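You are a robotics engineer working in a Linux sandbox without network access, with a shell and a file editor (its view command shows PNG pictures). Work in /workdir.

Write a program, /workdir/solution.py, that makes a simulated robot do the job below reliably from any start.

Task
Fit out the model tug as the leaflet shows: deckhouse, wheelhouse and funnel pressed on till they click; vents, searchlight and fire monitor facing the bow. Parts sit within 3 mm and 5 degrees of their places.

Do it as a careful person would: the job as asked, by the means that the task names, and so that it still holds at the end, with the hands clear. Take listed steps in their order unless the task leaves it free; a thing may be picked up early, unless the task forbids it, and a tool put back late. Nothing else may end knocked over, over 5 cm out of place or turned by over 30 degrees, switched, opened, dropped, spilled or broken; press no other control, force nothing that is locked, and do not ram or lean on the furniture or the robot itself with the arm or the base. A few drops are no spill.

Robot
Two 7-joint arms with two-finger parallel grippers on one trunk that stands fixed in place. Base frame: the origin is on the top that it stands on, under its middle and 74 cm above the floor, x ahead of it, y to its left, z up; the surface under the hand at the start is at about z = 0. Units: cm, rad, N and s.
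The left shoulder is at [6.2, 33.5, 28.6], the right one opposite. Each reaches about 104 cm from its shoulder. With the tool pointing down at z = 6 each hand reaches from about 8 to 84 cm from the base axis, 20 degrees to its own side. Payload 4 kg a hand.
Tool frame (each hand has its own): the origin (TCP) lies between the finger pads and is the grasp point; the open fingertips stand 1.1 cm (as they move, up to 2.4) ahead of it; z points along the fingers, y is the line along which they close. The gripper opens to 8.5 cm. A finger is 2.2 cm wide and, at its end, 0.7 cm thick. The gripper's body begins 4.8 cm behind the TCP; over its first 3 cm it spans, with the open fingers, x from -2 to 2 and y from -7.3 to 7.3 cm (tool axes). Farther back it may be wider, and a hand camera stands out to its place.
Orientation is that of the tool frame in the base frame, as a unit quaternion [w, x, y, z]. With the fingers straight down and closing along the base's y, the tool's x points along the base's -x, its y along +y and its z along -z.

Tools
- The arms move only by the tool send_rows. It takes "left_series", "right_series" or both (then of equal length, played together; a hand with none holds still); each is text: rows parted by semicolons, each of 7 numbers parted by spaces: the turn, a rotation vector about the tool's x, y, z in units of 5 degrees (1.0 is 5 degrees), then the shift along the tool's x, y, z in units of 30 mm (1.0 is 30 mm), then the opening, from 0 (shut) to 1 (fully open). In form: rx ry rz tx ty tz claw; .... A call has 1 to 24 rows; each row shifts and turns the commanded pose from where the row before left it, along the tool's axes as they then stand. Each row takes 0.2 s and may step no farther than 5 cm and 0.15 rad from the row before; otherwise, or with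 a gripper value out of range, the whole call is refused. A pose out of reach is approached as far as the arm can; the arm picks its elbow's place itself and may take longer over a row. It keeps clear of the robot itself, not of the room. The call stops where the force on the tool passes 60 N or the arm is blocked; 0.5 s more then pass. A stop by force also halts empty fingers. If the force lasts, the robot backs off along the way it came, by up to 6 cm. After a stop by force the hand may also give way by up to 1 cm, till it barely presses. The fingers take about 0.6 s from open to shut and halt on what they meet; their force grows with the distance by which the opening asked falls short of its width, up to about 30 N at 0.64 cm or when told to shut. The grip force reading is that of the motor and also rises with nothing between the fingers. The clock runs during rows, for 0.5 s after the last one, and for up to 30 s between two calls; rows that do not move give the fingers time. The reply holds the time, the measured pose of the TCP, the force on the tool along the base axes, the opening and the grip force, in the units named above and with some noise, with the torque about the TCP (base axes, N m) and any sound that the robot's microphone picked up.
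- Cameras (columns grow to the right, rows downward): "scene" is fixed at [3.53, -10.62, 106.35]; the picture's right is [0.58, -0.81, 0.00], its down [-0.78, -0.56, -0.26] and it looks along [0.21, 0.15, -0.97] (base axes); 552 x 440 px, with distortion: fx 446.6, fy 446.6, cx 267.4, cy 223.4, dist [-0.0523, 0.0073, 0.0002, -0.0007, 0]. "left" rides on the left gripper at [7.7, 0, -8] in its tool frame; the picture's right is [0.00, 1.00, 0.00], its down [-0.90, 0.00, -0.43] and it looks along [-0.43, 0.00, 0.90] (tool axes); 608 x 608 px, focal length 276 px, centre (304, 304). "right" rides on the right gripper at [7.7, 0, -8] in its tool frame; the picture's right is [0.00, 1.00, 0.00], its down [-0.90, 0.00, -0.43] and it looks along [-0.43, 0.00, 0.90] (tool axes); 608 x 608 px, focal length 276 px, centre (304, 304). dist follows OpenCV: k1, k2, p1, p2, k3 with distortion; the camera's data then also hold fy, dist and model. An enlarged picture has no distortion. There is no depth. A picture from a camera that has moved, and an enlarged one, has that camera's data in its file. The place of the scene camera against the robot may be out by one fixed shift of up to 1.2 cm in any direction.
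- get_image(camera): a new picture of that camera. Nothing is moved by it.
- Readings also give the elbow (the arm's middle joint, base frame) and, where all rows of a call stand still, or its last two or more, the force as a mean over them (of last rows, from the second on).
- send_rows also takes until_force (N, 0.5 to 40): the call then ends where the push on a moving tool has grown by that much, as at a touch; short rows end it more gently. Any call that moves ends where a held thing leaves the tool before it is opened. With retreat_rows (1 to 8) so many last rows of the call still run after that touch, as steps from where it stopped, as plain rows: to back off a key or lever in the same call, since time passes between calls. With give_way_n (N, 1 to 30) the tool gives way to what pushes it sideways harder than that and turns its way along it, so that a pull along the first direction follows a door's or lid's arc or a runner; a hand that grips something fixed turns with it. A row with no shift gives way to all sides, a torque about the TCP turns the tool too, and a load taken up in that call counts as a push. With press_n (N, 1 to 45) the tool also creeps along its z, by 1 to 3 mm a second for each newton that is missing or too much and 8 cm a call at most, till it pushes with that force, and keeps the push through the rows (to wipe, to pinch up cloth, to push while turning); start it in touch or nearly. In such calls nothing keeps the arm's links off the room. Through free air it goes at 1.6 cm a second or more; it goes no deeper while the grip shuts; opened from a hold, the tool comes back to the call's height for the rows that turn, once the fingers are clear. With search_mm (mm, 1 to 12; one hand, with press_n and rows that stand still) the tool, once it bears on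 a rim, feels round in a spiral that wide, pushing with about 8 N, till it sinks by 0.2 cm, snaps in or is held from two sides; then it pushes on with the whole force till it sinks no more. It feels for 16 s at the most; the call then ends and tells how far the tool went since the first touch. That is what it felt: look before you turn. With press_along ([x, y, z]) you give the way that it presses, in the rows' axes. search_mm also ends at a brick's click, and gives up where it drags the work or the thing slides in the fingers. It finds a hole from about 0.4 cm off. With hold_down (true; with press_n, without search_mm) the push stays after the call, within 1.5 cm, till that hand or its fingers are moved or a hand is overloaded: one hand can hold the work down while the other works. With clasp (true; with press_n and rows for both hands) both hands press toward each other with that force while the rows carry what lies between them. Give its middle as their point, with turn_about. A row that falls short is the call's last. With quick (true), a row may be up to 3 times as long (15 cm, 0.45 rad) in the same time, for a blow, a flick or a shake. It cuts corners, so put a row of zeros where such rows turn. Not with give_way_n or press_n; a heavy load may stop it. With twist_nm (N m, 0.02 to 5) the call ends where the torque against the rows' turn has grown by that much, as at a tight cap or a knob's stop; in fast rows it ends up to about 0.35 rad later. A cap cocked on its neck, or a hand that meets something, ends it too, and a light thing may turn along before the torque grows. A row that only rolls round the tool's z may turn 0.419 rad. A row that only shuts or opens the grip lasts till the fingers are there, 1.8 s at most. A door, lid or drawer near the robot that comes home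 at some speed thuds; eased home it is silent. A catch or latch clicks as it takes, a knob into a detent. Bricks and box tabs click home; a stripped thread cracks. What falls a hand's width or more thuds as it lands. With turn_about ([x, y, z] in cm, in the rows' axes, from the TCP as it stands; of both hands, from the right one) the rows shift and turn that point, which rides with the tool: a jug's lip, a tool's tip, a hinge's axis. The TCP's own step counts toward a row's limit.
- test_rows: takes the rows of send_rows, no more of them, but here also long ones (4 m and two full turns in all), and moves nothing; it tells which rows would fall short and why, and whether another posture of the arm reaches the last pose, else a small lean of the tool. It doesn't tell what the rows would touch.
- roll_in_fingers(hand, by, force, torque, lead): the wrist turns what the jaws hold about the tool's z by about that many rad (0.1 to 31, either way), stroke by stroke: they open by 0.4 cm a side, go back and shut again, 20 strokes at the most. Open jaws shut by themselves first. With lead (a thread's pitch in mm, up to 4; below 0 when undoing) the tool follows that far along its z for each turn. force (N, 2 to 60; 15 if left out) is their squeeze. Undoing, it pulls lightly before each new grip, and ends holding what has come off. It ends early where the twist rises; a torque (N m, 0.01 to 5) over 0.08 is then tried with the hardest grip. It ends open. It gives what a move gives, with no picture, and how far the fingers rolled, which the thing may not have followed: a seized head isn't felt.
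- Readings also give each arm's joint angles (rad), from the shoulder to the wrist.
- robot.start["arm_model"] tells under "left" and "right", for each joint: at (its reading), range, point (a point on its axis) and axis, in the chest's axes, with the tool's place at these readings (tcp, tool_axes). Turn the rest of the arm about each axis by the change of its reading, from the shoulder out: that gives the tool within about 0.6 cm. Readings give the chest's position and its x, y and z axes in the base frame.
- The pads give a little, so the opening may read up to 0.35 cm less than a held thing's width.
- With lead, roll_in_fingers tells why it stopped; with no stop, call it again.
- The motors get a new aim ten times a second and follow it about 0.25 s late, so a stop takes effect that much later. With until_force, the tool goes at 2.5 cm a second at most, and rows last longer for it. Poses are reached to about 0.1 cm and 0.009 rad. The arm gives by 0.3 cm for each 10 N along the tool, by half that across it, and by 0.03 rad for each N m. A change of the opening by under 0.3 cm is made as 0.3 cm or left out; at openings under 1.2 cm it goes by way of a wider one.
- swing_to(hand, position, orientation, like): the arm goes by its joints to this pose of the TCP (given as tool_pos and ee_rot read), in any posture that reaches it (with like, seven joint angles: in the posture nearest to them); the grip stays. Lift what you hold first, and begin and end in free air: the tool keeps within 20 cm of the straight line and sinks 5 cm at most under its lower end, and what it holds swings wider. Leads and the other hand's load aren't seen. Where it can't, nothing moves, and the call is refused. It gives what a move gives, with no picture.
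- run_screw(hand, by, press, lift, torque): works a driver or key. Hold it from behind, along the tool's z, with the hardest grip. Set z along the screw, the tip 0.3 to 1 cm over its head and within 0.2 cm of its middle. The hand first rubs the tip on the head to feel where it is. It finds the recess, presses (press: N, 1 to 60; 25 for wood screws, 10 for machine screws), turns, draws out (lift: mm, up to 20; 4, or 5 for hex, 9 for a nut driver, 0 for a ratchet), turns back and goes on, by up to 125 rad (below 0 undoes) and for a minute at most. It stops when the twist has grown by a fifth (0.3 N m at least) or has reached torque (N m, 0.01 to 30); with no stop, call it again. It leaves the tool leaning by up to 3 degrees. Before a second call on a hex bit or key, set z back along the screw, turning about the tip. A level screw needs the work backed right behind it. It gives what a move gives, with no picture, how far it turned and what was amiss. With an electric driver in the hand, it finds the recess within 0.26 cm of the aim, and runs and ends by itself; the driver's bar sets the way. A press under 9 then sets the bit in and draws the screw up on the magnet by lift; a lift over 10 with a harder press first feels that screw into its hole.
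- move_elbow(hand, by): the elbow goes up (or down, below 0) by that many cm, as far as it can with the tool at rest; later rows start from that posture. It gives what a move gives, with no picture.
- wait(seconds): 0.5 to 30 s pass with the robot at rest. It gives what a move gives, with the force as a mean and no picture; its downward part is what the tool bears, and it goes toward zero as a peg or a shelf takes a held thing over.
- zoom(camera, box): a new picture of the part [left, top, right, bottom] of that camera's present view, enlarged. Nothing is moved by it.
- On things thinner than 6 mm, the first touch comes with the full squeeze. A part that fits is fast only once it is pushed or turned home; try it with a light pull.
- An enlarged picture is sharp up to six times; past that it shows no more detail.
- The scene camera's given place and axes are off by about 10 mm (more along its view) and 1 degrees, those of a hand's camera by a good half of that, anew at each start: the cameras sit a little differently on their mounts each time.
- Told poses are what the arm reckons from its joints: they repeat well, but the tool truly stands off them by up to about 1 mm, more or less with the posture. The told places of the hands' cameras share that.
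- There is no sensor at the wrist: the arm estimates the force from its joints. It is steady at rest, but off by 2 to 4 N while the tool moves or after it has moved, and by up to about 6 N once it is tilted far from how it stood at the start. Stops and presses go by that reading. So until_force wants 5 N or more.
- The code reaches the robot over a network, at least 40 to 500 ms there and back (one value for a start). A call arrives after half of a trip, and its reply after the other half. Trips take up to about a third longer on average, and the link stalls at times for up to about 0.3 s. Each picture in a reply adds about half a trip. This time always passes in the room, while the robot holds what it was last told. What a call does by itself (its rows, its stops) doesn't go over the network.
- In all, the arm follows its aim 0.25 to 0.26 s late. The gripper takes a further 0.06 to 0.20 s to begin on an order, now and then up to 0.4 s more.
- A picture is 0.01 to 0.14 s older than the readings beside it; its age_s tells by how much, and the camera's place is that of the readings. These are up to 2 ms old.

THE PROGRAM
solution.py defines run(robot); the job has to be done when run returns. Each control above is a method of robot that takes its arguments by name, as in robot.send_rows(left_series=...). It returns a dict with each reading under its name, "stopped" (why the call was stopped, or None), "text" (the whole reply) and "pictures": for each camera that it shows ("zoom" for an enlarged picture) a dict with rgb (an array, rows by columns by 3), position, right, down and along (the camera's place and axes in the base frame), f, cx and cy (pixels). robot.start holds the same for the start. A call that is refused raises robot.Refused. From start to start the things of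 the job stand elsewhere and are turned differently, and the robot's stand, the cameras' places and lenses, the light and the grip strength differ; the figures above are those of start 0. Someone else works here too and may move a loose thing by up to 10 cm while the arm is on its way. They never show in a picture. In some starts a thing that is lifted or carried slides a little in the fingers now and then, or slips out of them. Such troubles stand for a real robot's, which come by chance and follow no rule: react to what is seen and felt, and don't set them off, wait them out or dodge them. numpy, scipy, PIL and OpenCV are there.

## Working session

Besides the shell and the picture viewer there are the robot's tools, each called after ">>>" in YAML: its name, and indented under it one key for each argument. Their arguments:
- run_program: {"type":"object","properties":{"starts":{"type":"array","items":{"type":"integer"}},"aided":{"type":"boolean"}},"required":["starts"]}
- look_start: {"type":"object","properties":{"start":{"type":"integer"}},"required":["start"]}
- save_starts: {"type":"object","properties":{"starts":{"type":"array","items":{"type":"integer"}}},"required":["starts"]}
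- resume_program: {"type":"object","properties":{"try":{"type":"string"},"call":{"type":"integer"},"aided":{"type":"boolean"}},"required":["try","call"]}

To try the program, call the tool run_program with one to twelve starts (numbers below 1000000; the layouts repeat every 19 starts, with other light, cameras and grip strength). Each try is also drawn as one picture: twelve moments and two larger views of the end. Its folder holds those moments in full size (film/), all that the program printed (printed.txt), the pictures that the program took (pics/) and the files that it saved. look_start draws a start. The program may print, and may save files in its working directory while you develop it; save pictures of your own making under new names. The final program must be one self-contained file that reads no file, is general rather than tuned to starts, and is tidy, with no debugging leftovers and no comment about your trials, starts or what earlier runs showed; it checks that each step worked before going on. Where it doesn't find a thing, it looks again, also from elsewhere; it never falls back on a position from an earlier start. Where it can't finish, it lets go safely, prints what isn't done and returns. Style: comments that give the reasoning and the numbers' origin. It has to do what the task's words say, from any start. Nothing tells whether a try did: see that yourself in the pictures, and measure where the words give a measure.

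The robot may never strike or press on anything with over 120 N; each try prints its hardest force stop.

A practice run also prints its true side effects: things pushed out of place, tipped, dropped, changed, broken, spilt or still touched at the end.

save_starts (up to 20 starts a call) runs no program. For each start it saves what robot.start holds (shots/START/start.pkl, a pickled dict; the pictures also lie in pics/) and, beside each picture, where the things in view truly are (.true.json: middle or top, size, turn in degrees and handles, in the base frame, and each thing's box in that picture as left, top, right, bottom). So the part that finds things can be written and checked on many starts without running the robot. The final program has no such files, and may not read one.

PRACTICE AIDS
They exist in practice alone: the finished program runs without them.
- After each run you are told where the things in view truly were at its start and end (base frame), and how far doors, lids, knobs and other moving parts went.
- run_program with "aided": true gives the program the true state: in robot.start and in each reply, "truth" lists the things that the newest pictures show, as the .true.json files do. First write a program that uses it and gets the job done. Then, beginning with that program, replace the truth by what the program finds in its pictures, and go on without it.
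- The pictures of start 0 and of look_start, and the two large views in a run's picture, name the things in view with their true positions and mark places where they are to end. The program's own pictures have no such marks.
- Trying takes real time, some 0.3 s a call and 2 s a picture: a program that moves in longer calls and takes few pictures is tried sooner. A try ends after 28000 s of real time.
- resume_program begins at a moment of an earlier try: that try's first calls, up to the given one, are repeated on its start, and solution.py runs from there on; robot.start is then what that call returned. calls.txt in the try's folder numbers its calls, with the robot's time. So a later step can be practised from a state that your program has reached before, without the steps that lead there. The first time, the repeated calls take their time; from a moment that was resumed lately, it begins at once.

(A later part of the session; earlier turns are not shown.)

>>> run_program:
  starts: [400,401,402,403,404,405]

```text
start 400: the program ran to its end; ended at 1236 s after 1063 calls; force stops 0; side effects: none; picture: runs/033_start400/film.png
truly, at the start (base frame, cm): tug hull on its plinth middle [28.8, -1.7, 3.8], turned -78.0 degrees; wheelhouse roof middle [30.1, -38.0, 1.8], turned -144.0 degrees; brass searchlight middle [23.0, -27.1, 1.2], turned -131.0 degrees; red fire monitor middle [38.0, -29.7, 2.2], turned -24.0 degrees; yellow mast middle [23.2, -22.2, 5.0], turned 72.0 degrees; cowl vent middle [46.6, 34.0, 2.5], turned -144.0 degrees; cowl vent middle [23.0, 29.5, 1.6], turned -38.0 degrees; green anchor windlass middle [44.8, -31.5, 1.9], turned -127.0 degrees; blue towing winch middle [33.6, 18.3, 2.3], turned -36.0 degrees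; orange lifeboat middle [29.6, 27.8, 2.0], turned -91.0 degrees; flagstaff middle [29.4, 21.9, 3.6], turned -91.0 degrees; white deckhouse middle [42.9, 24.5, 2.5], turned 72.0 degrees; brown wheelhouse middle [32.7, -26.3, 2.4], turned -40.0 degrees; yellow funnel middle [21.9, 20.6, 1.3], turned -95.0 degrees; deckhouse board middle [35.8, 27.7, 0.8], turned -91.0 degrees; tug leaflet middle [59.5, -9.4, 13.3], turned -85.0 degrees
truly, at the end (base frame, cm): tug hull on its plinth middle [28.8, -1.7, 3.8], turned -78.0 degrees; wheelhouse roof middle [29.7, -6.1, 11.9], turned -78.0 degrees; brass searchlight middle [28.6, -6.7, 13.2], turned -78.0 degrees; red fire monitor middle [31.0, -6.7, 13.3], turned -79.0 degrees; yellow mast middle [29.1, -3.0, 13.6], turned 101.0 degrees; cowl vent middle [29.3, 2.9, 10.2], turned -77.0 degrees; cowl vent middle [26.6, 2.3, 10.2], turned -79.0 degrees; green anchor windlass middle [30.9, -11.7, 7.2], turned -78.0 degrees; blue towing winch middle [27.3, 5.9, 7.6], turned -78.0 degrees; orange lifeboat middle [26.5, 9.3, 7.3], turned -78.0 degrees; flagstaff middle [25.9, 12.5, 8.9], turned -77.0 degrees; white deckhouse middle [28.9, -2.2, 7.8], turned -78.0 degrees; brown wheelhouse middle [29.7, -6.0, 10.1], turned -78.0 degrees; yellow funnel middle [28.5, -0.2, 10.9], turned 154.0 degrees; blue t-shirt middle [35.9, 55.1, 3.9], its own corners (two of the hem, then the upper outer ends) [[27.8, 55.6, 0.6], [35.4, 57.4, 0.5], [37.5, 45.3, 0.5], [29.8, 62.4, 0.7]], the middle of its top edge [45.1, 49.9, 0.6], 17% lying open; wheelhouse board middle [35.4, -29.5, 0.8], turned -90.0 degrees
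The flagstaff has slid in the fingers.
The funnel has slid in the fingers.
The tug is fitted out.

start 401: the program ran to its end; ended at 1537 s after 1145 calls; force stops 0; side effects: none; picture: runs/033_start401/film.png
truly, at the start (base frame, cm): tug hull on its plinth middle [30.7, -0.8, 3.8], turned 60.0 degrees; wheelhouse roof middle [39.4, -40.6, 1.6], turned -178.0 degrees; brass searchlight middle [33.8, -36.4, 2.1], turned 8.0 degrees; red fire monitor middle [31.6, -32.7, 2.2], turned 42.0 degrees; yellow mast middle [34.0, -21.5, 5.9], turned -32.0 degrees; cowl vent middle [24.0, 36.9, 2.5], turned 71.0 degrees; cowl vent middle [23.1, 15.3, 0.6], turned 160.0 degrees; green anchor windlass middle [22.9, -30.1, 1.6], turned -108.0 degrees; blue towing winch middle [28.0, 33.7, 2.3], turned -89.0 degrees; orange lifeboat middle [28.1, 27.5, 2.0], turned -89.0 degrees; flagstaff middle [28.1, 21.6, 3.6], turned -89.0 degrees; white deckhouse middle [46.4, 30.1, 2.3], turned 59.0 degrees; brown wheelhouse middle [41.1, -22.4, 2.4], turned -54.0 degrees; yellow funnel middle [34.7, 23.7, 3.2], turned 9.0 degrees; tug leaflet middle [61.4, -4.7, 13.3], turned -85.0 degrees; wheelhouse board middle [34.8, -30.0, 0.8], turned -90.0 degrees
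truly, at the end (base frame, cm): tug hull on its plinth middle [30.7, -0.8, 3.8], turned 60.0 degrees; wheelhouse roof middle [33.0, 3.1, 11.9], turned 58.0 degrees; brass searchlight middle [34.2, 2.7, 13.2], turned 60.0 degrees; red fire monitor middle [32.4, 4.4, 13.3], turned 58.0 degrees; yellow mast middle [31.4, 0.4, 13.6], turned -120.0 degrees; cowl vent middle [29.8, -5.3, 10.2], turned 60.0 degrees; cowl vent middle [27.3, -3.9, 10.2], turned 60.0 degrees; green anchor windlass middle [35.9, 8.1, 7.2], turned 60.0 degrees; blue towing winch middle [26.9, -7.5, 7.6], turned -120.0 degrees; orange lifeboat middle [25.2, -10.5, 7.3], turned -120.0 degrees; flagstaff middle [23.5, -13.3, 8.9], turned 60.0 degrees; white deckhouse middle [31.0, -0.4, 7.8], turned 60.0 degrees; brown wheelhouse middle [32.9, 3.0, 10.1], turned 60.0 degrees; yellow funnel middle [30.0, -2.1, 10.9], turned -107.0 degrees; blue t-shirt middle [35.9, 55.1, 3.9], its own corners (two of the hem, then the upper outer ends) [[27.8, 55.6, 0.6], [35.4, 57.4, 0.5], [37.5, 45.3, 0.5], [29.8, 62.4, 0.7]], the middle of its top edge [45.1, 49.9, 0.6], 17% lying open; wheelhouse board middle [34.8, -30.0, 0.8], turned -90.0 degrees
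The deckhouse has slid in the fingers.
The roof has slid in the fingers.
The mast needs setting right.
The tug is fitted out.

start 402: the program ran to its end; ended at 1179 s after 1005 calls; force stops 0; side effects: none; picture: runs/033_start402/film.png
truly, at the start (base frame, cm): tug hull on its plinth middle [31.3, 4.2, 3.8], turned -170.0 degrees; wheelhouse roof middle [23.5, -13.5, 1.8], turned -156.0 degrees; brass searchlight middle [31.5, -17.0, 2.1], turned -178.0 degrees; red fire monitor middle [32.2, -29.4, 2.2], turned 38.0 degrees; yellow mast middle [36.9, -9.2, 5.0], turned -73.0 degrees; cowl vent middle [22.1, 37.3, 0.6], turned 27.0 degrees; cowl vent middle [32.4, 31.9, 2.5], turned 118.0 degrees; green anchor windlass middle [38.5, -30.6, 1.7], turned 47.0 degrees; blue towing winch middle [27.5, 33.1, 2.3], turned 150.0 degrees; orange lifeboat middle [33.5, 36.0, 2.0], turned 88.0 degrees; flagstaff middle [28.9, 28.3, 3.6], turned -84.0 degrees; white deckhouse middle [41.5, 35.5, 2.5], turned -84.0 degrees; brown wheelhouse middle [36.3, -16.6, 2.4], turned -153.0 degrees; yellow funnel middle [45.3, 26.4, 3.2], turned -178.0 degrees; wheelhouse board middle [34.8, -20.0, 0.8], turned -90.0 degrees; tug leaflet middle [60.4, 12.2, 13.3], turned -91.0 degrees
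truly, at the end (base frame, cm): tug hull on its plinth middle [31.3, 4.2, 3.8], turned -170.0 degrees; wheelhouse roof middle [26.9, 3.4, 11.9], turned -171.0 degrees; brass searchlight middle [26.3, 4.6, 13.2], turned -170.0 degrees; red fire monitor middle [26.2, 2.1, 13.3], turned -171.0 degrees; yellow mast middle [29.9, 4.0, 13.6], turned 9.0 degrees; cowl vent middle [35.8, 3.6, 10.2], turned -171.0 degrees; cowl vent middle [35.3, 6.3, 10.2], turned -170.0 degrees; green anchor windlass middle [21.2, 2.4, 7.2], turned -170.0 degrees; blue towing winch middle [39.0, 5.6, 7.6], turned -170.0 degrees; orange lifeboat middle [42.3, 6.1, 7.3], turned 10.0 degrees; flagstaff middle [45.6, 6.7, 8.9], turned -169.0 degrees; white deckhouse middle [30.8, 4.1, 7.8], turned -170.0 degrees; brown wheelhouse middle [27.0, 3.4, 10.1], turned -170.0 degrees; yellow funnel middle [32.8, 4.4, 10.9], turned -162.0 degrees; deckhouse board middle [34.5, 34.8, 0.8], turned -84.0 degrees; wheelhouse board middle [34.8, -20.0, 0.8], turned -90.0 degrees
The tug is fitted out.

start 403: the program ran to its end; ended at 1503 s after 1220 calls; force stops 0; side effects: none; picture: runs/033_start403/film.png
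truly, at the start (base frame, cm): tug hull on its plinth middle [29.0, 3.7, 3.8], turned -119.0 degrees; wheelhouse roof middle [35.0, -22.7, 1.8], turned -92.0 degrees; brass searchlight middle [19.6, -23.9, 2.1], turned 11.0 degrees; red fire monitor middle [27.9, -30.5, 2.2], turned -141.0 degrees; yellow mast middle [38.2, -17.4, 5.9], turned -95.0 degrees; cowl vent middle [32.1, 22.4, 2.5], turned 9.0 degrees; cowl vent middle [17.9, 38.6, 1.6], turned 176.0 degrees; green anchor windlass middle [25.6, -24.3, 1.9], turned -101.0 degrees; blue towing winch middle [21.8, 38.6, 2.3], turned -166.0 degrees; orange lifeboat middle [28.8, 34.5, 2.0], turned -173.0 degrees; flagstaff middle [23.6, 26.1, 3.6], turned -90.0 degrees; white deckhouse middle [39.6, 37.2, 2.5], turned -123.0 degrees; brown wheelhouse middle [26.4, -35.6, 2.4], turned -101.0 degrees; yellow funnel middle [15.6, 26.9, 1.3], turned 74.0 degrees; tug leaflet middle [55.5, -1.0, 13.3], turned -92.0 degrees; deckhouse board middle [29.8, 32.0, 0.8], turned -90.0 degrees
truly, at the end (base frame, cm): tug hull on its plinth middle [29.0, 3.7, 3.8], turned -119.0 degrees; wheelhouse roof middle [26.8, -0.2, 11.9], turned -118.0 degrees; brass searchlight middle [25.6, 0.1, 13.2], turned -121.0 degrees; red fire monitor middle [27.5, -1.5, 13.3], turned -116.0 degrees; yellow mast middle [28.3, 2.5, 13.6], turned -119.0 degrees; cowl vent middle [32.3, 6.9, 10.2], turned -118.0 degrees; cowl vent middle [29.8, 8.2, 10.2], turned -119.0 degrees; green anchor windlass middle [24.1, -5.2, 7.2], turned -119.0 degrees; blue towing winch middle [32.7, 10.6, 7.6], turned 61.0 degrees; orange lifeboat middle [34.3, 13.5, 7.3], turned -119.0 degrees; flagstaff middle [35.9, 16.5, 8.9], turned -117.0 degrees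; white deckhouse middle [28.7, 3.3, 7.8], turned -119.0 degrees; brown wheelhouse middle [26.9, -0.1, 10.1], turned -118.0 degrees; yellow funnel middle [29.7, 5.1, 10.9], turned -56.0 degrees; deckhouse board middle [29.8, 32.0, 0.8], turned -90.0 degrees; wheelhouse board middle [30.3, -26.4, 0.8], turned -90.0 degrees
Setback: the windlass does not lie as it did.
The flagstaff has slid in the fingers.
The tug is fitted out.

start 404: the program ran to its end; ended at 1624 s after 1207 calls; force stops 0; side effects: none; picture: runs/033_start404/film.png
truly, at the start (base frame, cm): tug hull on its plinth middle [29.9, 1.2, 3.8], turned -9.0 degrees; wheelhouse roof middle [46.2, -40.0, 1.6], turned 94.0 degrees; brass searchlight middle [45.0, -29.8, 2.1], turned 58.0 degrees; red fire monitor middle [30.7, -33.9, 2.2], turned -20.0 degrees; yellow mast middle [38.4, -46.9, 0.5], turned -41.0 degrees; cowl vent middle [21.6, 17.7, 0.6], turned -175.0 degrees; cowl vent middle [40.7, 36.5, 2.5], turned -44.0 degrees; green anchor windlass middle [27.4, -26.1, 1.9], turned 13.0 degrees; blue towing winch middle [30.1, 34.7, 2.3], turned 73.0 degrees; orange lifeboat middle [36.1, 25.0, 2.0], turned 12.0 degrees; flagstaff middle [28.6, 21.1, 3.6], turned -90.0 degrees; white deckhouse middle [41.8, 17.2, 2.5], turned -91.0 degrees; brown wheelhouse middle [43.3, -24.5, 2.4], turned -19.0 degrees; yellow funnel middle [48.8, 35.9, 1.3], turned -80.0 degrees; tug leaflet middle [59.7, 7.6, 13.3], turned -95.0 degrees; deckhouse board middle [34.8, 27.0, 0.8], turned -90.0 degrees
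truly, at the end (base frame, cm): tug hull on its plinth middle [29.9, 1.2, 3.8], turned -9.0 degrees; wheelhouse roof middle [34.3, 0.5, 11.9], turned -9.0 degrees; brass searchlight middle [34.5, -0.8, 13.2], turned -9.0 degrees; red fire monitor middle [35.3, 1.5, 13.3], turned -9.0 degrees; yellow mast middle [31.3, 1.0, 13.6], turned 170.0 degrees; cowl vent middle [25.4, 0.5, 10.2], turned -9.0 degrees; cowl vent middle [25.8, 3.2, 10.2], turned -9.0 degrees; green anchor windlass middle [40.0, -0.5, 7.2], turned -10.0 degrees; blue towing winch middle [22.2, 2.4, 7.6], turned 171.0 degrees; orange lifeboat middle [18.9, 3.0, 7.3], turned -9.0 degrees; flagstaff middle [15.6, 3.5, 8.9], turned -10.0 degrees; white deckhouse middle [30.4, 1.1, 7.8], turned -9.0 degrees; brown wheelhouse middle [34.2, 0.5, 10.1], turned -9.0 degrees; yellow funnel middle [28.4, 1.4, 10.9], turned 104.0 degrees; blue t-shirt middle [35.9, 55.1, 3.9], its own corners (two of the hem, then the upper outer ends) [[27.8, 55.6, 0.6], [35.4, 57.4, 0.5], [37.5, 45.3, 0.5], [29.8, 62.4, 0.7]], the middle of its top edge [45.1, 49.9, 0.6], 17% lying open; wheelhouse board middle [34.5, -29.8, 0.8], turned -91.0 degrees
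The flagstaff has slid in the fingers.
The funnel has slid in the fingers.
The tug is fitted out.

start 405: the program ran to its end; ended at 1377 s after 996 calls; force stops 0; side effects: none; picture: runs/033_start405/film.png
truly, at the start (base frame, cm): tug hull on its plinth middle [24.9, 1.1, 3.8], turned 27.0 degrees; wheelhouse roof middle [43.0, -40.7, 1.6], turned 162.0 degrees; brass searchlight middle [38.7, -32.8, 2.1], turned -73.0 degrees; red fire monitor middle [42.8, -29.3, 2.2], turned 90.0 degrees; yellow mast middle [29.7, -38.5, 5.9], turned 157.0 degrees; cowl vent middle [36.0, 23.9, 2.5], turned 25.0 degrees; cowl vent middle [29.4, 17.0, 2.5], turned 102.0 degrees; green anchor windlass middle [34.3, -40.8, 1.6], turned -19.0 degrees; blue towing winch middle [24.4, 29.9, 2.3], turned 167.0 degrees; orange lifeboat middle [25.8, 22.9, 2.0], turned 0.0 degrees; flagstaff middle [29.3, 20.8, 3.6], turned -86.0 degrees; white deckhouse middle [42.0, 27.6, 2.5], turned -86.0 degrees; brown wheelhouse middle [27.2, -25.4, 2.4], turned -88.0 degrees; yellow funnel middle [25.4, 35.6, 3.2], turned -83.0 degrees; wheelhouse board middle [34.8, -30.0, 0.8], turned -90.0 degrees; tug leaflet middle [61.3, 0.8, 13.3], turned -90.0 degrees
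truly, at the end (base frame, cm): tug hull on its plinth middle [24.9, 1.1, 3.8], turned 27.0 degrees; wheelhouse roof middle [29.0, 3.2, 11.9], turned 28.0 degrees; brass searchlight middle [29.8, 2.3, 13.2], turned 27.0 degrees; red fire monitor middle [29.1, 4.6, 13.3], turned 27.0 degrees; yellow mast middle [26.2, 1.7, 13.6], turned -153.0 degrees; cowl vent middle [20.4, 0.4, 10.2], turned 28.0 degrees; cowl vent middle [21.7, -2.1, 10.2], turned 29.0 degrees; green anchor windlass middle [34.0, 5.8, 7.2], turned 27.0 degrees; blue towing winch middle [18.0, -2.5, 7.6], turned 27.0 degrees; orange lifeboat middle [15.0, -4.0, 7.3], turned 27.0 degrees; flagstaff middle [12.1, -5.5, 8.9], turned 26.0 degrees; white deckhouse middle [25.4, 1.3, 7.8], turned 27.0 degrees; brown wheelhouse middle [28.8, 3.1, 10.1], turned 27.0 degrees; yellow funnel middle [23.6, 0.4, 10.9], turned -6.0 degrees; blue t-shirt middle [35.9, 55.1, 3.9], its own corners (two of the hem, then the upper outer ends) [[27.8, 55.6, 0.6], [35.4, 57.4, 0.5], [37.5, 45.3, 0.5], [29.8, 62.4, 0.7]], the middle of its top edge [45.1, 49.9, 0.6], 17% lying open; wheelhouse board middle [34.8, -30.0, 0.8], turned -90.0 degrees
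Setback: the deckhouse does not lie as it did.
The deckhouse has slid in the fingers.
The starboard vent has slid in the fingers.
The funnel has slid in the fingers.
Setback: the searchlight slipped out of the fingers.
The tug is fitted out.
```

```bash
cd /workdir/dev && ls ../runs/033_start401 && ls ../runs/033_start401/pics | wc -l && du -sh ../runs/033_start401 && ls ../runs/033_start401/film | tail -4
```

```text
calls.txt
film
film.png
pics
printed.txt
solution.py
624
168M	../runs/033_start401
08_943s.png
09_1163s.png
10_1360s.png
11_1537s.png
```

View /workdir/runs/033_start401/film.png

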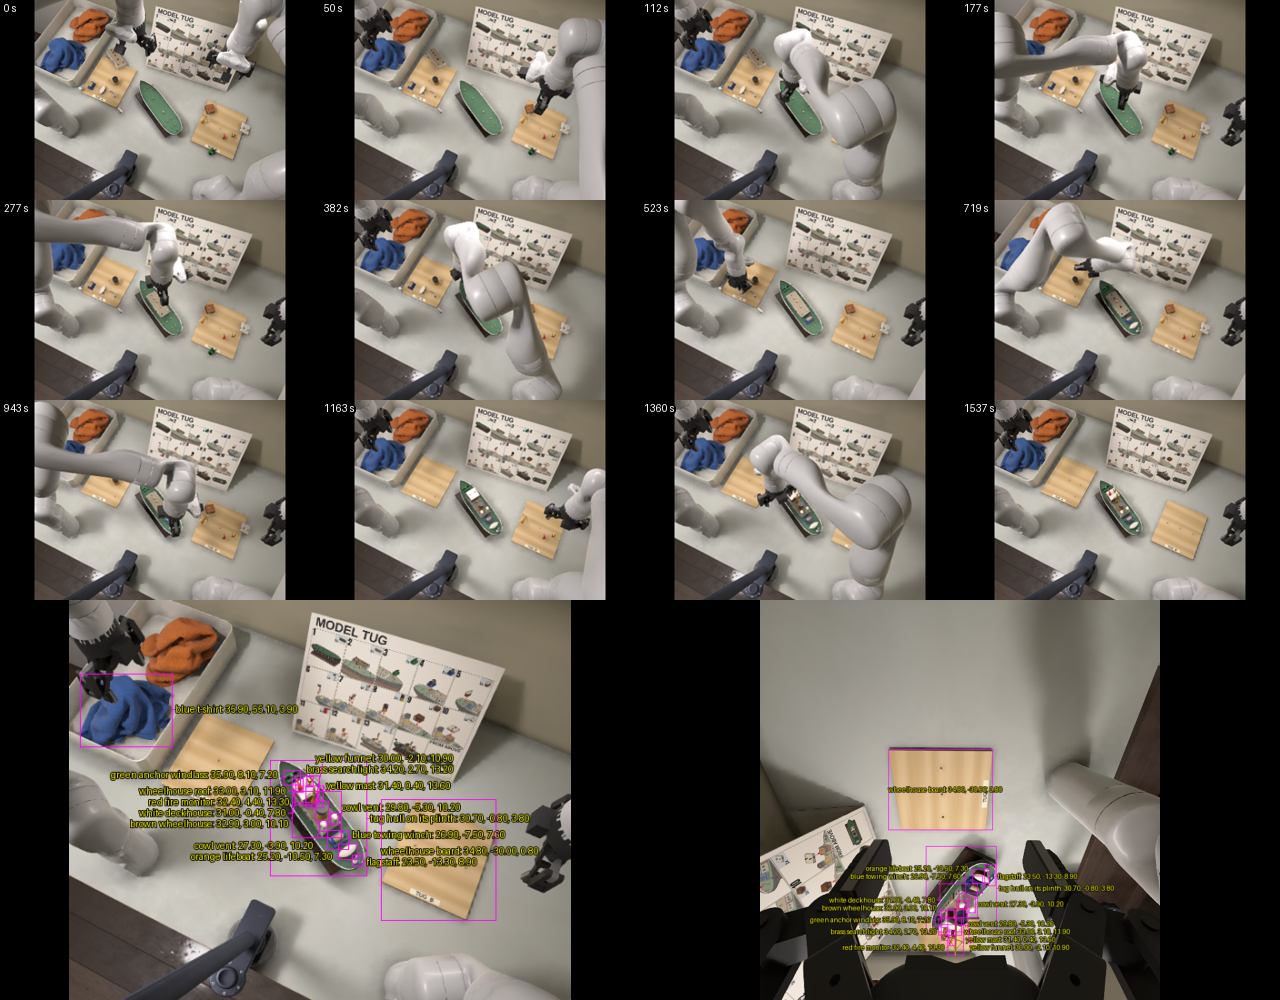

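```bash
cd /workdir; rm -rf runs/033_*/pics; cmp solution.py /tmp/final_v1.py && echo same; wc -l solution.py; df -h /workdir | tail -1
```

```text
same
2357 solution.py
/dev/vda        252G  5.0G   77G   7% /
```

>>> run_program:
  starts: [406,407,408,409,410,411]

```text
start 406: the program ran to its end; ended at 1147 s after 1021 calls; force stops 0; side effects: none; picture: runs/034_start406/film.png
truly, at the start (base frame, cm): tug hull on its plinth middle [28.0, 4.5, 3.8], turned -173.0 degrees; wheelhouse roof middle [42.7, -33.5, 1.8], turned 69.0 degrees; brass searchlight middle [48.0, -15.1, 0.6], turned -123.0 degrees; red fire monitor middle [31.3, -31.3, 2.2], turned 1.0 degrees; yellow mast middle [33.8, -21.7, 5.9], turned 89.0 degrees; cowl vent middle [35.6, 25.2, 2.5], turned 136.0 degrees; cowl vent middle [31.2, 23.2, 2.5], turned -90.0 degrees; green anchor windlass middle [25.4, -25.0, 1.9], turned -113.0 degrees; blue towing winch middle [43.4, 40.2, 2.3], turned 120.0 degrees; orange lifeboat middle [23.8, 37.0, 2.0], turned 144.0 degrees; flagstaff middle [27.5, 25.2, 3.6], turned -92.0 degrees; white deckhouse middle [40.9, 30.8, 2.5], turned -92.0 degrees; brown wheelhouse middle [40.9, -18.5, 2.4], turned -147.0 degrees; yellow funnel middle [23.1, 28.4, 3.2], turned -160.0 degrees; wheelhouse board middle [34.8, -25.0, 0.8], turned -90.0 degrees; deckhouse board middle [33.9, 30.9, 0.8], turned -92.0 degrees
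truly, at the end (base frame, cm): tug hull on its plinth middle [28.0, 4.6, 3.8], turned -173.0 degrees; wheelhouse roof middle [23.6, 4.0, 11.9], turned -172.0 degrees; brass searchlight middle [23.1, 5.1, 13.2], turned -172.0 degrees; red fire monitor middle [22.9, 2.7, 13.3], turned -173.0 degrees; yellow mast middle [26.6, 4.4, 13.6], turned -172.0 degrees; cowl vent middle [32.2, 6.5, 10.2], turned -172.0 degrees; cowl vent middle [32.6, 3.7, 10.2], turned -172.0 degrees; green anchor windlass middle [17.9, 3.3, 7.2], turned 7.0 degrees; blue towing winch middle [35.8, 5.6, 7.6], turned -173.0 degrees; orange lifeboat middle [39.2, 6.0, 7.3], turned -173.0 degrees; flagstaff middle [42.4, 6.4, 8.9], turned -173.0 degrees; white deckhouse middle [27.6, 4.5, 7.8], turned -173.0 degrees; brown wheelhouse middle [23.7, 4.0, 10.1], turned -173.0 degrees; yellow funnel middle [29.5, 4.7, 10.9], turned -132.0 degrees; deckhouse board middle [33.9, 30.9, 0.8], turned -92.0 degrees; wheelhouse board middle [34.8, -25.0, 0.8], turned -90.0 degrees
The flagstaff has slid in the fingers.
The flagstaff has slid in the fingers.
The tug is fitted out.

start 407: the program ran to its end; ended at 5181 s after 4374 calls; force stops 0; side effects: none; picture: runs/034_start407/film.png
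truly, at the start (base frame, cm): tug hull on its plinth middle [29.0, 2.1, 3.8], turned -179.0 degrees; wheelhouse roof middle [46.4, -27.6, 1.7], turned 52.0 degrees; brass searchlight middle [39.0, -32.3, 2.1], turned 12.0 degrees; red fire monitor middle [21.6, -20.2, 0.4], turned -87.0 degrees; yellow mast middle [34.3, -21.2, 5.9], turned -75.0 degrees; cowl vent middle [37.0, 36.1, 2.5], turned -23.0 degrees; cowl vent middle [42.4, 20.3, 0.6], turned 15.0 degrees; green anchor windlass middle [34.5, -33.2, 1.9], turned 27.0 degrees; blue towing winch middle [22.9, 26.1, 2.0], turned 94.0 degrees; orange lifeboat middle [24.3, 40.5, 2.0], turned 109.0 degrees; flagstaff middle [28.6, 26.1, 3.6], turned -90.0 degrees; white deckhouse middle [46.0, 30.4, 2.5], turned 17.0 degrees; brown wheelhouse middle [42.4, -17.1, 2.4], turned 51.0 degrees; yellow funnel middle [25.0, 33.0, 3.2], turned -130.0 degrees; tug leaflet middle [59.9, -0.4, 13.3], turned -86.0 degrees; deckhouse board middle [34.8, 32.0, 0.8], turned -90.0 degrees
truly, at the end (base frame, cm): tug hull on its plinth middle [29.0, 2.1, 3.8], turned -179.0 degrees; wheelhouse roof middle [46.4, -27.6, 1.7], turned 52.0 degrees; brass searchlight middle [39.0, -32.3, 2.1], turned 12.0 degrees; red fire monitor middle [21.6, -20.2, 0.4], turned -87.0 degrees; yellow mast middle [34.3, -21.2, 5.9], turned -75.0 degrees; cowl vent middle [37.0, 36.1, 2.5], turned -23.0 degrees; cowl vent middle [42.4, 20.3, 0.6], turned 15.0 degrees; green anchor windlass middle [18.8, 2.0, 7.2], turned 180.0 degrees; blue towing winch middle [36.9, 2.2, 7.6], turned -179.0 degrees; orange lifeboat middle [37.5, 6.0, 2.9], turned 97.0 degrees; flagstaff middle [28.6, 26.1, 3.6], turned -90.0 degrees; white deckhouse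 middle [28.5, 2.1, 7.8], turned -179.0 degrees; brown wheelhouse middle [42.4, -17.1, 2.4], turned 51.0 degrees; yellow funnel middle [25.0, 33.0, 3.2], turned -130.0 degrees; deckhouse board middle [34.8, 32.0, 0.8], turned -90.0 degrees; wheelhouse board middle [34.8, -25.0, 0.8], turned -90.0 degrees
The deckhouse has slid in the fingers.
Setback: the lifeboat slipped out of the fingers.
Setback: the lifeboat is nowhere to be seen.
Setback: the lifeboat is nowhere to be seen.
Setback: there is no way to take the lifeboat.
Setback: there is no way to take the lifeboat.
Setback: the lifeboat is nowhere to be seen.
Setback: the lifeboat is nowhere to be seen.
Setback: the lifeboat is nowhere to be seen.
Setback: the lifeboat is nowhere to be seen.
Setback: the lifeboat is nowhere to be seen.
Setback: the lifeboat is nowhere to be seen.
Setback: the lifeboat is nowhere to be seen.
Setback: the lifeboat is nowhere to be seen.
Setback: the lifeboat is nowhere to be seen.
Setback: the lifeboat is nowhere to be seen.
Setback: the lifeboat is nowhere to be seen.
Stopped: too many tries.
Not done: the lifeboat is not in its place; the flagstaff is not in its place; the port vent is not in its place; the starboard vent is not in its place; the funnel is not in its place; the wheelhouse is not in its place; the roof is not in its place; the fire monitor is not in its place; the searchlight is not in its place; the mast is not in its place.

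start 408: the program ran to its end; ended at 1287 s after 1023 calls; force stops 0; side effects: none; picture: runs/034_start408/film.png
truly, at the start (base frame, cm): tug hull on its plinth middle [29.6, -5.0, 3.8], turned 145.0 degrees; wheelhouse roof middle [26.9, -29.2, 1.8], turned -171.0 degrees; brass searchlight middle [30.2, -39.7, 2.1], turned -67.0 degrees; red fire monitor middle [44.7, -32.7, 2.2], turned 107.0 degrees; yellow mast middle [40.1, -33.9, 5.9], turned -32.0 degrees; cowl vent middle [36.4, 29.0, 2.5], turned -177.0 degrees; cowl vent middle [23.4, 26.4, 2.5], turned -153.0 degrees; green anchor windlass middle [30.3, -35.1, 1.9], turned 26.0 degrees; blue towing winch middle [23.8, 17.2, 2.3], turned 56.0 degrees; orange lifeboat middle [29.6, 32.9, 2.0], turned -152.0 degrees; flagstaff middle [28.3, 20.7, 3.6], turned -88.0 degrees; white deckhouse middle [41.2, 17.3, 2.5], turned -85.0 degrees; brown wheelhouse middle [38.3, -40.2, 2.4], turned 101.0 degrees; yellow funnel middle [43.0, 30.9, 3.2], turned 39.0 degrees; tug leaflet middle [61.5, 5.4, 13.3], turned -91.0 degrees; wheelhouse board middle [34.8, -31.5, 0.8], turned -89.0 degrees
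truly, at the end (base frame, cm): tug hull on its plinth middle [29.6, -5.0, 3.8], turned 145.0 degrees; wheelhouse roof middle [25.9, -2.4, 11.9], turned 145.0 degrees; brass searchlight middle [26.4, -1.2, 13.2], turned 145.0 degrees; red fire monitor middle [24.6, -2.9, 13.3], turned 146.0 degrees; yellow mast middle [28.5, -4.2, 13.6], turned -35.0 degrees; cowl vent middle [32.4, -8.6, 10.2], turned 145.0 degrees; cowl vent middle [34.0, -6.3, 10.2], turned 144.0 degrees; green anchor windlass middle [21.2, 0.9, 7.2], turned 145.0 degrees; blue towing winch middle [36.0, -9.4, 7.6], turned 146.0 degrees; orange lifeboat middle [38.8, -11.4, 7.3], turned -35.0 degrees; flagstaff middle [41.5, -13.2, 8.9], turned 145.0 degrees; white deckhouse middle [29.2, -4.7, 7.8], turned 145.0 degrees; brown wheelhouse middle [26.0, -2.4, 10.1], turned 145.0 degrees; yellow funnel middle [30.8, -5.8, 10.9], turned 1.0 degrees; blue t-shirt middle [35.9, 55.1, 3.9], its own corners (two of the hem, then the upper outer ends) [[27.8, 55.6, 0.6], [35.4, 57.4, 0.5], [37.5, 45.3, 0.5], [29.8, 62.4, 0.7]], the middle of its top edge [45.1, 49.9, 0.6], 17% lying open; wheelhouse board middle [34.8, -31.5, 0.8], turned -89.0 degrees
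Setback: the lifeboat does not lie as it did.
The tug is fitted out.

start 409: the program ran to its end; ended at 1288 s after 1090 calls; force stops 0; side effects: none; picture: runs/034_start409/film.png
truly, at the start (base frame, cm): tug hull on its plinth middle [29.1, 8.5, 3.8], turned 72.0 degrees; wheelhouse roof middle [40.5, -28.9, 1.8], turned -49.0 degrees; brass searchlight middle [33.1, -28.9, 2.1], turned -154.0 degrees; red fire monitor middle [25.8, -23.2, 2.2], turned 173.0 degrees; yellow mast middle [29.2, -29.6, 5.9], turned 152.0 degrees; cowl vent middle [29.8, 34.3, 2.5], turned 85.0 degrees; cowl vent middle [26.2, 28.0, 2.5], turned 25.0 degrees; green anchor windlass middle [23.3, -17.2, 1.9], turned 170.0 degrees; blue towing winch middle [23.5, 45.0, 2.3], turned -76.0 degrees; orange lifeboat middle [20.5, 36.8, 2.0], turned -127.0 degrees; flagstaff middle [21.0, 31.5, 3.6], turned -93.0 degrees; white deckhouse middle [38.1, 35.0, 2.5], turned -6.0 degrees; brown wheelhouse middle [41.7, -21.1, 2.1], turned 87.0 degrees; yellow funnel middle [35.8, 46.2, 3.2], turned 70.0 degrees; tug leaflet middle [56.8, 5.0, 13.3], turned -91.0 degrees; wheelhouse board middle [29.8, -20.0, 0.8], turned -90.0 degrees
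truly, at the end (base frame, cm): tug hull on its plinth middle [29.1, 8.5, 3.8], turned 72.0 degrees; wheelhouse roof middle [30.5, 12.8, 11.9], turned 72.0 degrees; brass searchlight middle [31.7, 12.8, 13.2], turned 72.0 degrees; red fire monitor middle [29.6, 14.0, 13.3], turned 73.0 degrees; yellow mast middle [29.5, 9.8, 13.6], turned 72.0 degrees; cowl vent middle [29.1, 3.9, 10.2], turned 73.0 degrees; cowl vent middle [26.5, 4.8, 10.2], turned 71.0 degrees; green anchor windlass middle [32.3, 18.2, 7.2], turned 72.0 degrees; blue towing winch middle [26.7, 1.1, 7.6], turned 72.0 degrees; orange lifeboat middle [25.7, -2.2, 7.3], turned -108.0 degrees; flagstaff middle [24.7, -5.3, 8.9], turned 72.0 degrees; white deckhouse middle [29.3, 9.0, 7.8], turned 72.0 degrees; brown wheelhouse middle [30.5, 12.7, 10.1], turned 72.0 degrees; yellow funnel middle [28.7, 7.1, 10.9], turned 62.0 degrees; deckhouse board middle [27.6, 37.1, 0.8], turned -93.0 degrees; wheelhouse board middle [29.8, -20.0, 0.8], turned -90.0 degrees
The flagstaff has slid in the fingers.
The roof has slid in the fingers.
The tug is fitted out.

start 410: the program ran to its end; ended at 1441 s after 1172 calls; force stops 0; side effects: none; picture: runs/034_start410/film.png
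truly, at the start (base frame, cm): tug hull on its plinth middle [26.5, 3.2, 3.8], turned -174.0 degrees; wheelhouse roof middle [41.4, -37.3, 1.8], turned -33.0 degrees; brass searchlight middle [32.6, -38.1, 2.1], turned -177.0 degrees; red fire monitor middle [35.9, -28.4, 2.2], turned 97.0 degrees; yellow mast middle [41.3, -27.4, 5.9], turned -12.0 degrees; cowl vent middle [23.0, 24.5, 1.6], turned 65.0 degrees; cowl vent middle [29.0, 33.2, 2.5], turned 173.0 degrees; green anchor windlass middle [23.4, -25.6, 1.9], turned 93.0 degrees; blue towing winch middle [22.3, 36.6, 1.8], turned 167.0 degrees; orange lifeboat middle [35.0, 25.8, 2.0], turned 67.0 degrees; flagstaff middle [28.6, 21.1, 3.6], turned -90.0 degrees; white deckhouse middle [42.9, 21.3, 2.5], turned -85.0 degrees; brown wheelhouse middle [39.3, -19.6, 2.4], turned -22.0 degrees; yellow funnel middle [35.0, 33.2, 3.2], turned -90.0 degrees; tug leaflet middle [62.7, -5.0, 13.3], turned -91.0 degrees; deckhouse board middle [34.8, 27.0, 0.8], turned -90.0 degrees
truly, at the end (base frame, cm): tug hull on its plinth middle [26.5, 3.2, 3.8], turned -174.0 degrees; wheelhouse roof middle [22.1, 2.8, 11.9], turned -174.0 degrees; brass searchlight middle [21.6, 4.0, 13.2], turned -172.0 degrees; red fire monitor middle [21.4, 1.5, 13.3], turned -174.0 degrees; yellow mast middle [25.1, 3.1, 13.6], turned 6.0 degrees; cowl vent middle [31.0, 2.3, 10.2], turned -175.0 degrees; cowl vent middle [30.7, 5.1, 10.2], turned -174.0 degrees; green anchor windlass middle [16.4, 2.1, 7.2], turned -174.0 degrees; blue towing winch middle [34.2, 4.1, 7.6], turned -174.0 degrees; orange lifeboat middle [37.6, 4.5, 7.3], turned 5.0 degrees; flagstaff middle [40.9, 4.8, 8.9], turned -175.0 degrees; white deckhouse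 middle [26.0, 3.2, 7.8], turned -174.0 degrees; brown wheelhouse middle [22.1, 2.8, 10.1], turned -174.0 degrees; yellow funnel middle [28.0, 3.4, 10.9], turned -93.0 degrees; blue t-shirt middle [35.9, 55.2, 3.9], its own corners (two of the hem, then the upper outer ends) [[27.8, 55.6, 0.6], [35.4, 57.4, 0.5], [37.5, 45.3, 0.5], [29.8, 62.5, 0.7]], the middle of its top edge [45.1, 49.9, 0.6], 17% lying open; wheelhouse board middle [31.5, -28.3, 0.8], turned -99.0 degrees
Setback: the windlass does not lie as it did.
The winch has slid in the fingers.
The roof has slid in the fingers.
The fire monitor needs setting right.
The fire monitor needs setting right.
The tug is fitted out.

start 411: the program ran to its end; ended at 1448 s after 1065 calls; force stops 0; side effects: none; picture: runs/034_start411/film.png
truly, at the start (base frame, cm): tug hull on its plinth middle [25.0, -3.6, 3.8], turned -14.0 degrees; wheelhouse roof middle [19.1, -28.9, 1.8], turned -149.0 degrees; brass searchlight middle [27.3, -32.3, 2.1], turned -2.0 degrees; red fire monitor middle [25.8, -37.2, 2.2], turned -5.0 degrees; yellow mast middle [33.4, -28.3, 5.9], turned 155.0 degrees; cowl vent middle [33.9, 22.0, 2.5], turned -138.0 degrees; cowl vent middle [19.4, 22.9, 2.5], turned -123.0 degrees; green anchor windlass middle [39.0, -39.6, 1.9], turned -31.0 degrees; blue towing winch middle [27.6, 19.4, 2.3], turned -44.0 degrees; orange lifeboat middle [16.9, 11.6, 0.9], turned -107.0 degrees; flagstaff middle [23.1, 21.4, 3.6], turned -94.0 degrees; white deckhouse middle [40.2, 31.5, 2.5], turned 33.0 degrees; brown wheelhouse middle [38.2, -26.3, 2.4], turned 89.0 degrees; yellow funnel middle [26.8, 35.7, 3.2], turned 31.0 degrees; tug leaflet middle [55.4, -5.3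, 13.3], turned -97.0 degrees; wheelhouse board middle [29.8, -30.0, 0.8], turned -90.0 degrees
truly, at the end (base frame, cm): tug hull on its plinth middle [25.0, -3.6, 3.8], turned -14.0 degrees; wheelhouse roof middle [29.3, -4.6, 11.9], turned -14.0 degrees; brass searchlight middle [29.4, -5.8, 13.2], turned -13.0 degrees; red fire monitor middle [30.4, -3.7, 13.3], turned -15.0 degrees; yellow mast middle [26.3, -3.9, 13.6], turned 166.0 degrees; cowl vent middle [20.4, -3.9, 10.2], turned -13.0 degrees; cowl vent middle [21.1, -1.2, 10.2], turned -13.0 degrees; green anchor windlass middle [34.9, -5.9, 7.2], turned -14.0 degrees; blue towing winch middle [17.4, -1.7, 7.6], turned -14.0 degrees; orange lifeboat middle [14.1, -0.9, 7.3], turned 166.0 degrees; flagstaff middle [10.9, -0.1, 8.9], turned -14.0 degrees; white deckhouse middle [25.5, -3.7, 7.8], turned -14.0 degrees; brown wheelhouse middle [29.2, -4.6, 10.1], turned -14.0 degrees; yellow funnel middle [23.5, -3.2, 10.9], turned 70.0 degrees; blue t-shirt middle [30.9, 55.1, 3.9], its own corners (two of the hem, then the upper outer ends) [[22.8, 55.6, 0.6], [30.4, 57.4, 0.5], [32.5, 45.3, 0.5], [24.8, 62.4, 0.7]], the middle of its top edge [40.1, 49.9, 0.6], 17% lying open; wheelhouse board middle [29.8, -30.0, 0.8], turned -90.0 degrees
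The deckhouse has slid in the fingers.
The tug is fitted out.
```

```bash
cd /workdir; ls runs/034_start407; ls runs/034_start407/pics | wc -l; ls runs/034_start407/film; for s in 406 408 409 410 411; do rm -rf runs/034_start$s/pics; done
```

```text
calls.txt
film
film.png
pics
printed.txt
solution.py
4736
00_0s.png
01_104s.png
02_219s.png
03_521s.png
04_892s.png
05_1278s.png
06_1753s.png
07_2413s.png
08_3129s.png
09_3848s.png
10_4494s.png
11_5181s.png
```

View /workdir/runs/034_start407/film.png

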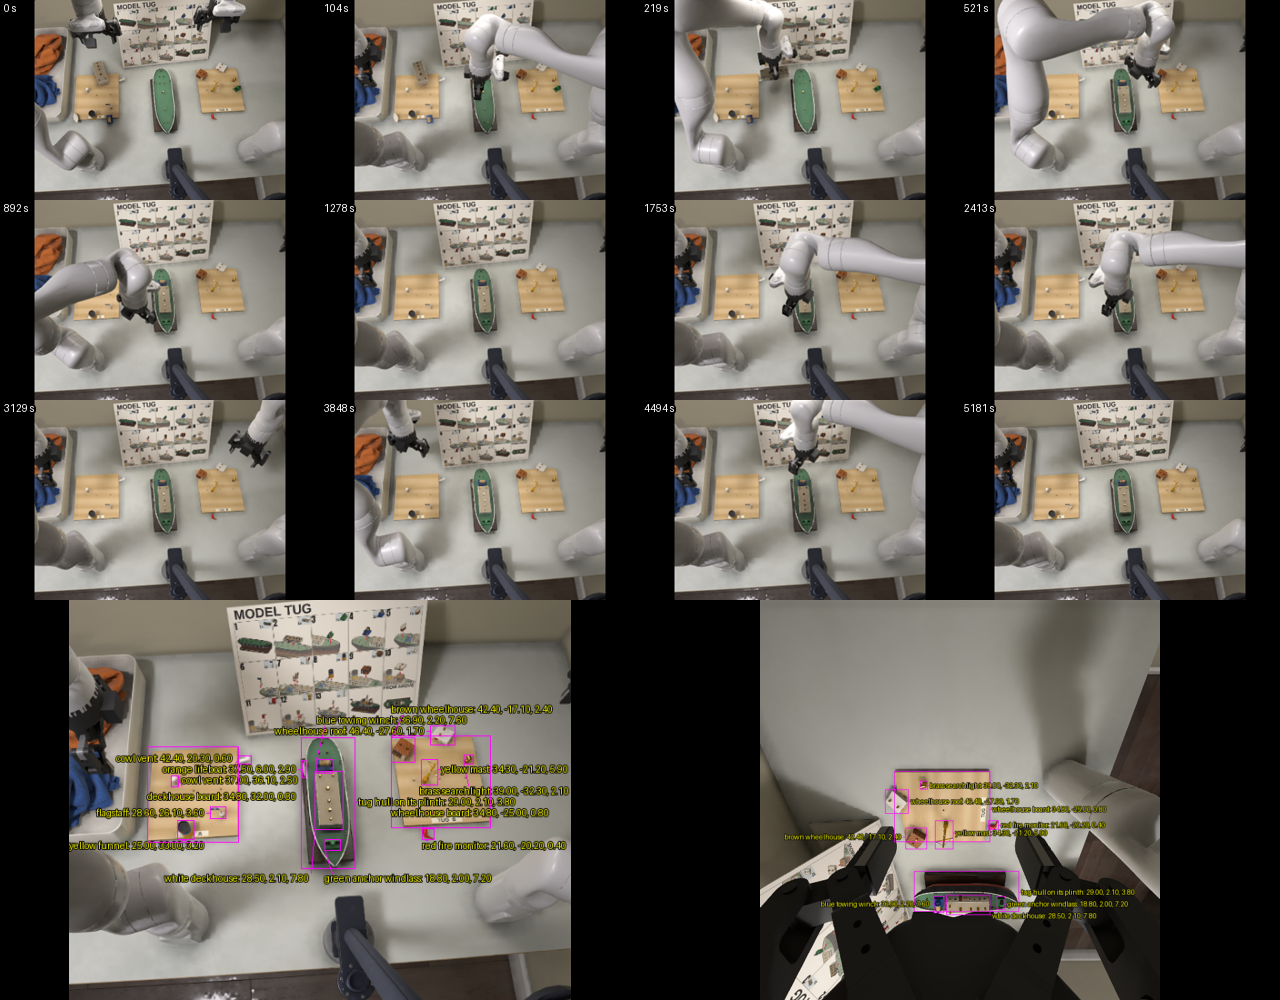

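```bash
cd /workdir; cut -c1-170 runs/034_start407/calls.txt | awk 'NR>=330 && NR<=470' | cut -c1-110 | grep -n -i -E "stop|slip|left the|thud|leav" | head; head -c 600 runs/034_start407/calls.txt; echo; grep -n -i -E "slip|leav|thud|lost" runs/034_start407/calls.txt | cut -c1-200 | head; ls runs/034_start407/pics | sed -n '1,6p'; nproc
```

```text
1 2.3 s move_elbow
2 4.1 s send_rows
3 6.3 s move_elbow
4 7.5 s send_rows
5 20.5 s swing_to
6 34.0 s swing_to
7 34.3 s test_rows
8 35.9 s send_rows
9 37.2 s send_rows
10 37.4 s zoom
11 37.6 s zoom
12 37.9 s zoom
13 38.2 s zoom
14 38.4 s zoom
15 38.7 s zoom
16 39.4 s test_rows
17 41.6 s send_rows
18 44.1 s send_rows
19 45.2 s send_rows
20 45.3 s zoom
21 45.6 s zoom
22 45.8 s zoom
23 46.1 s zoom
24 46.4 s zoom
25 46.6 s zoom
26 47.2 s test_rows
27 49.7 s send_rows
28 52.2 s send_rows
29 53.3 s send_rows
30 53.4 s zoom
31 53.7 s zoom
32 53.9 s zoom
33 54.2 s zoom
34 54.4 s zoom
35 54.7 s zoom
36 
000_left.json
000_left.png
000_right.json
000_right.png
000_scene.json
000_scene.png
2
```

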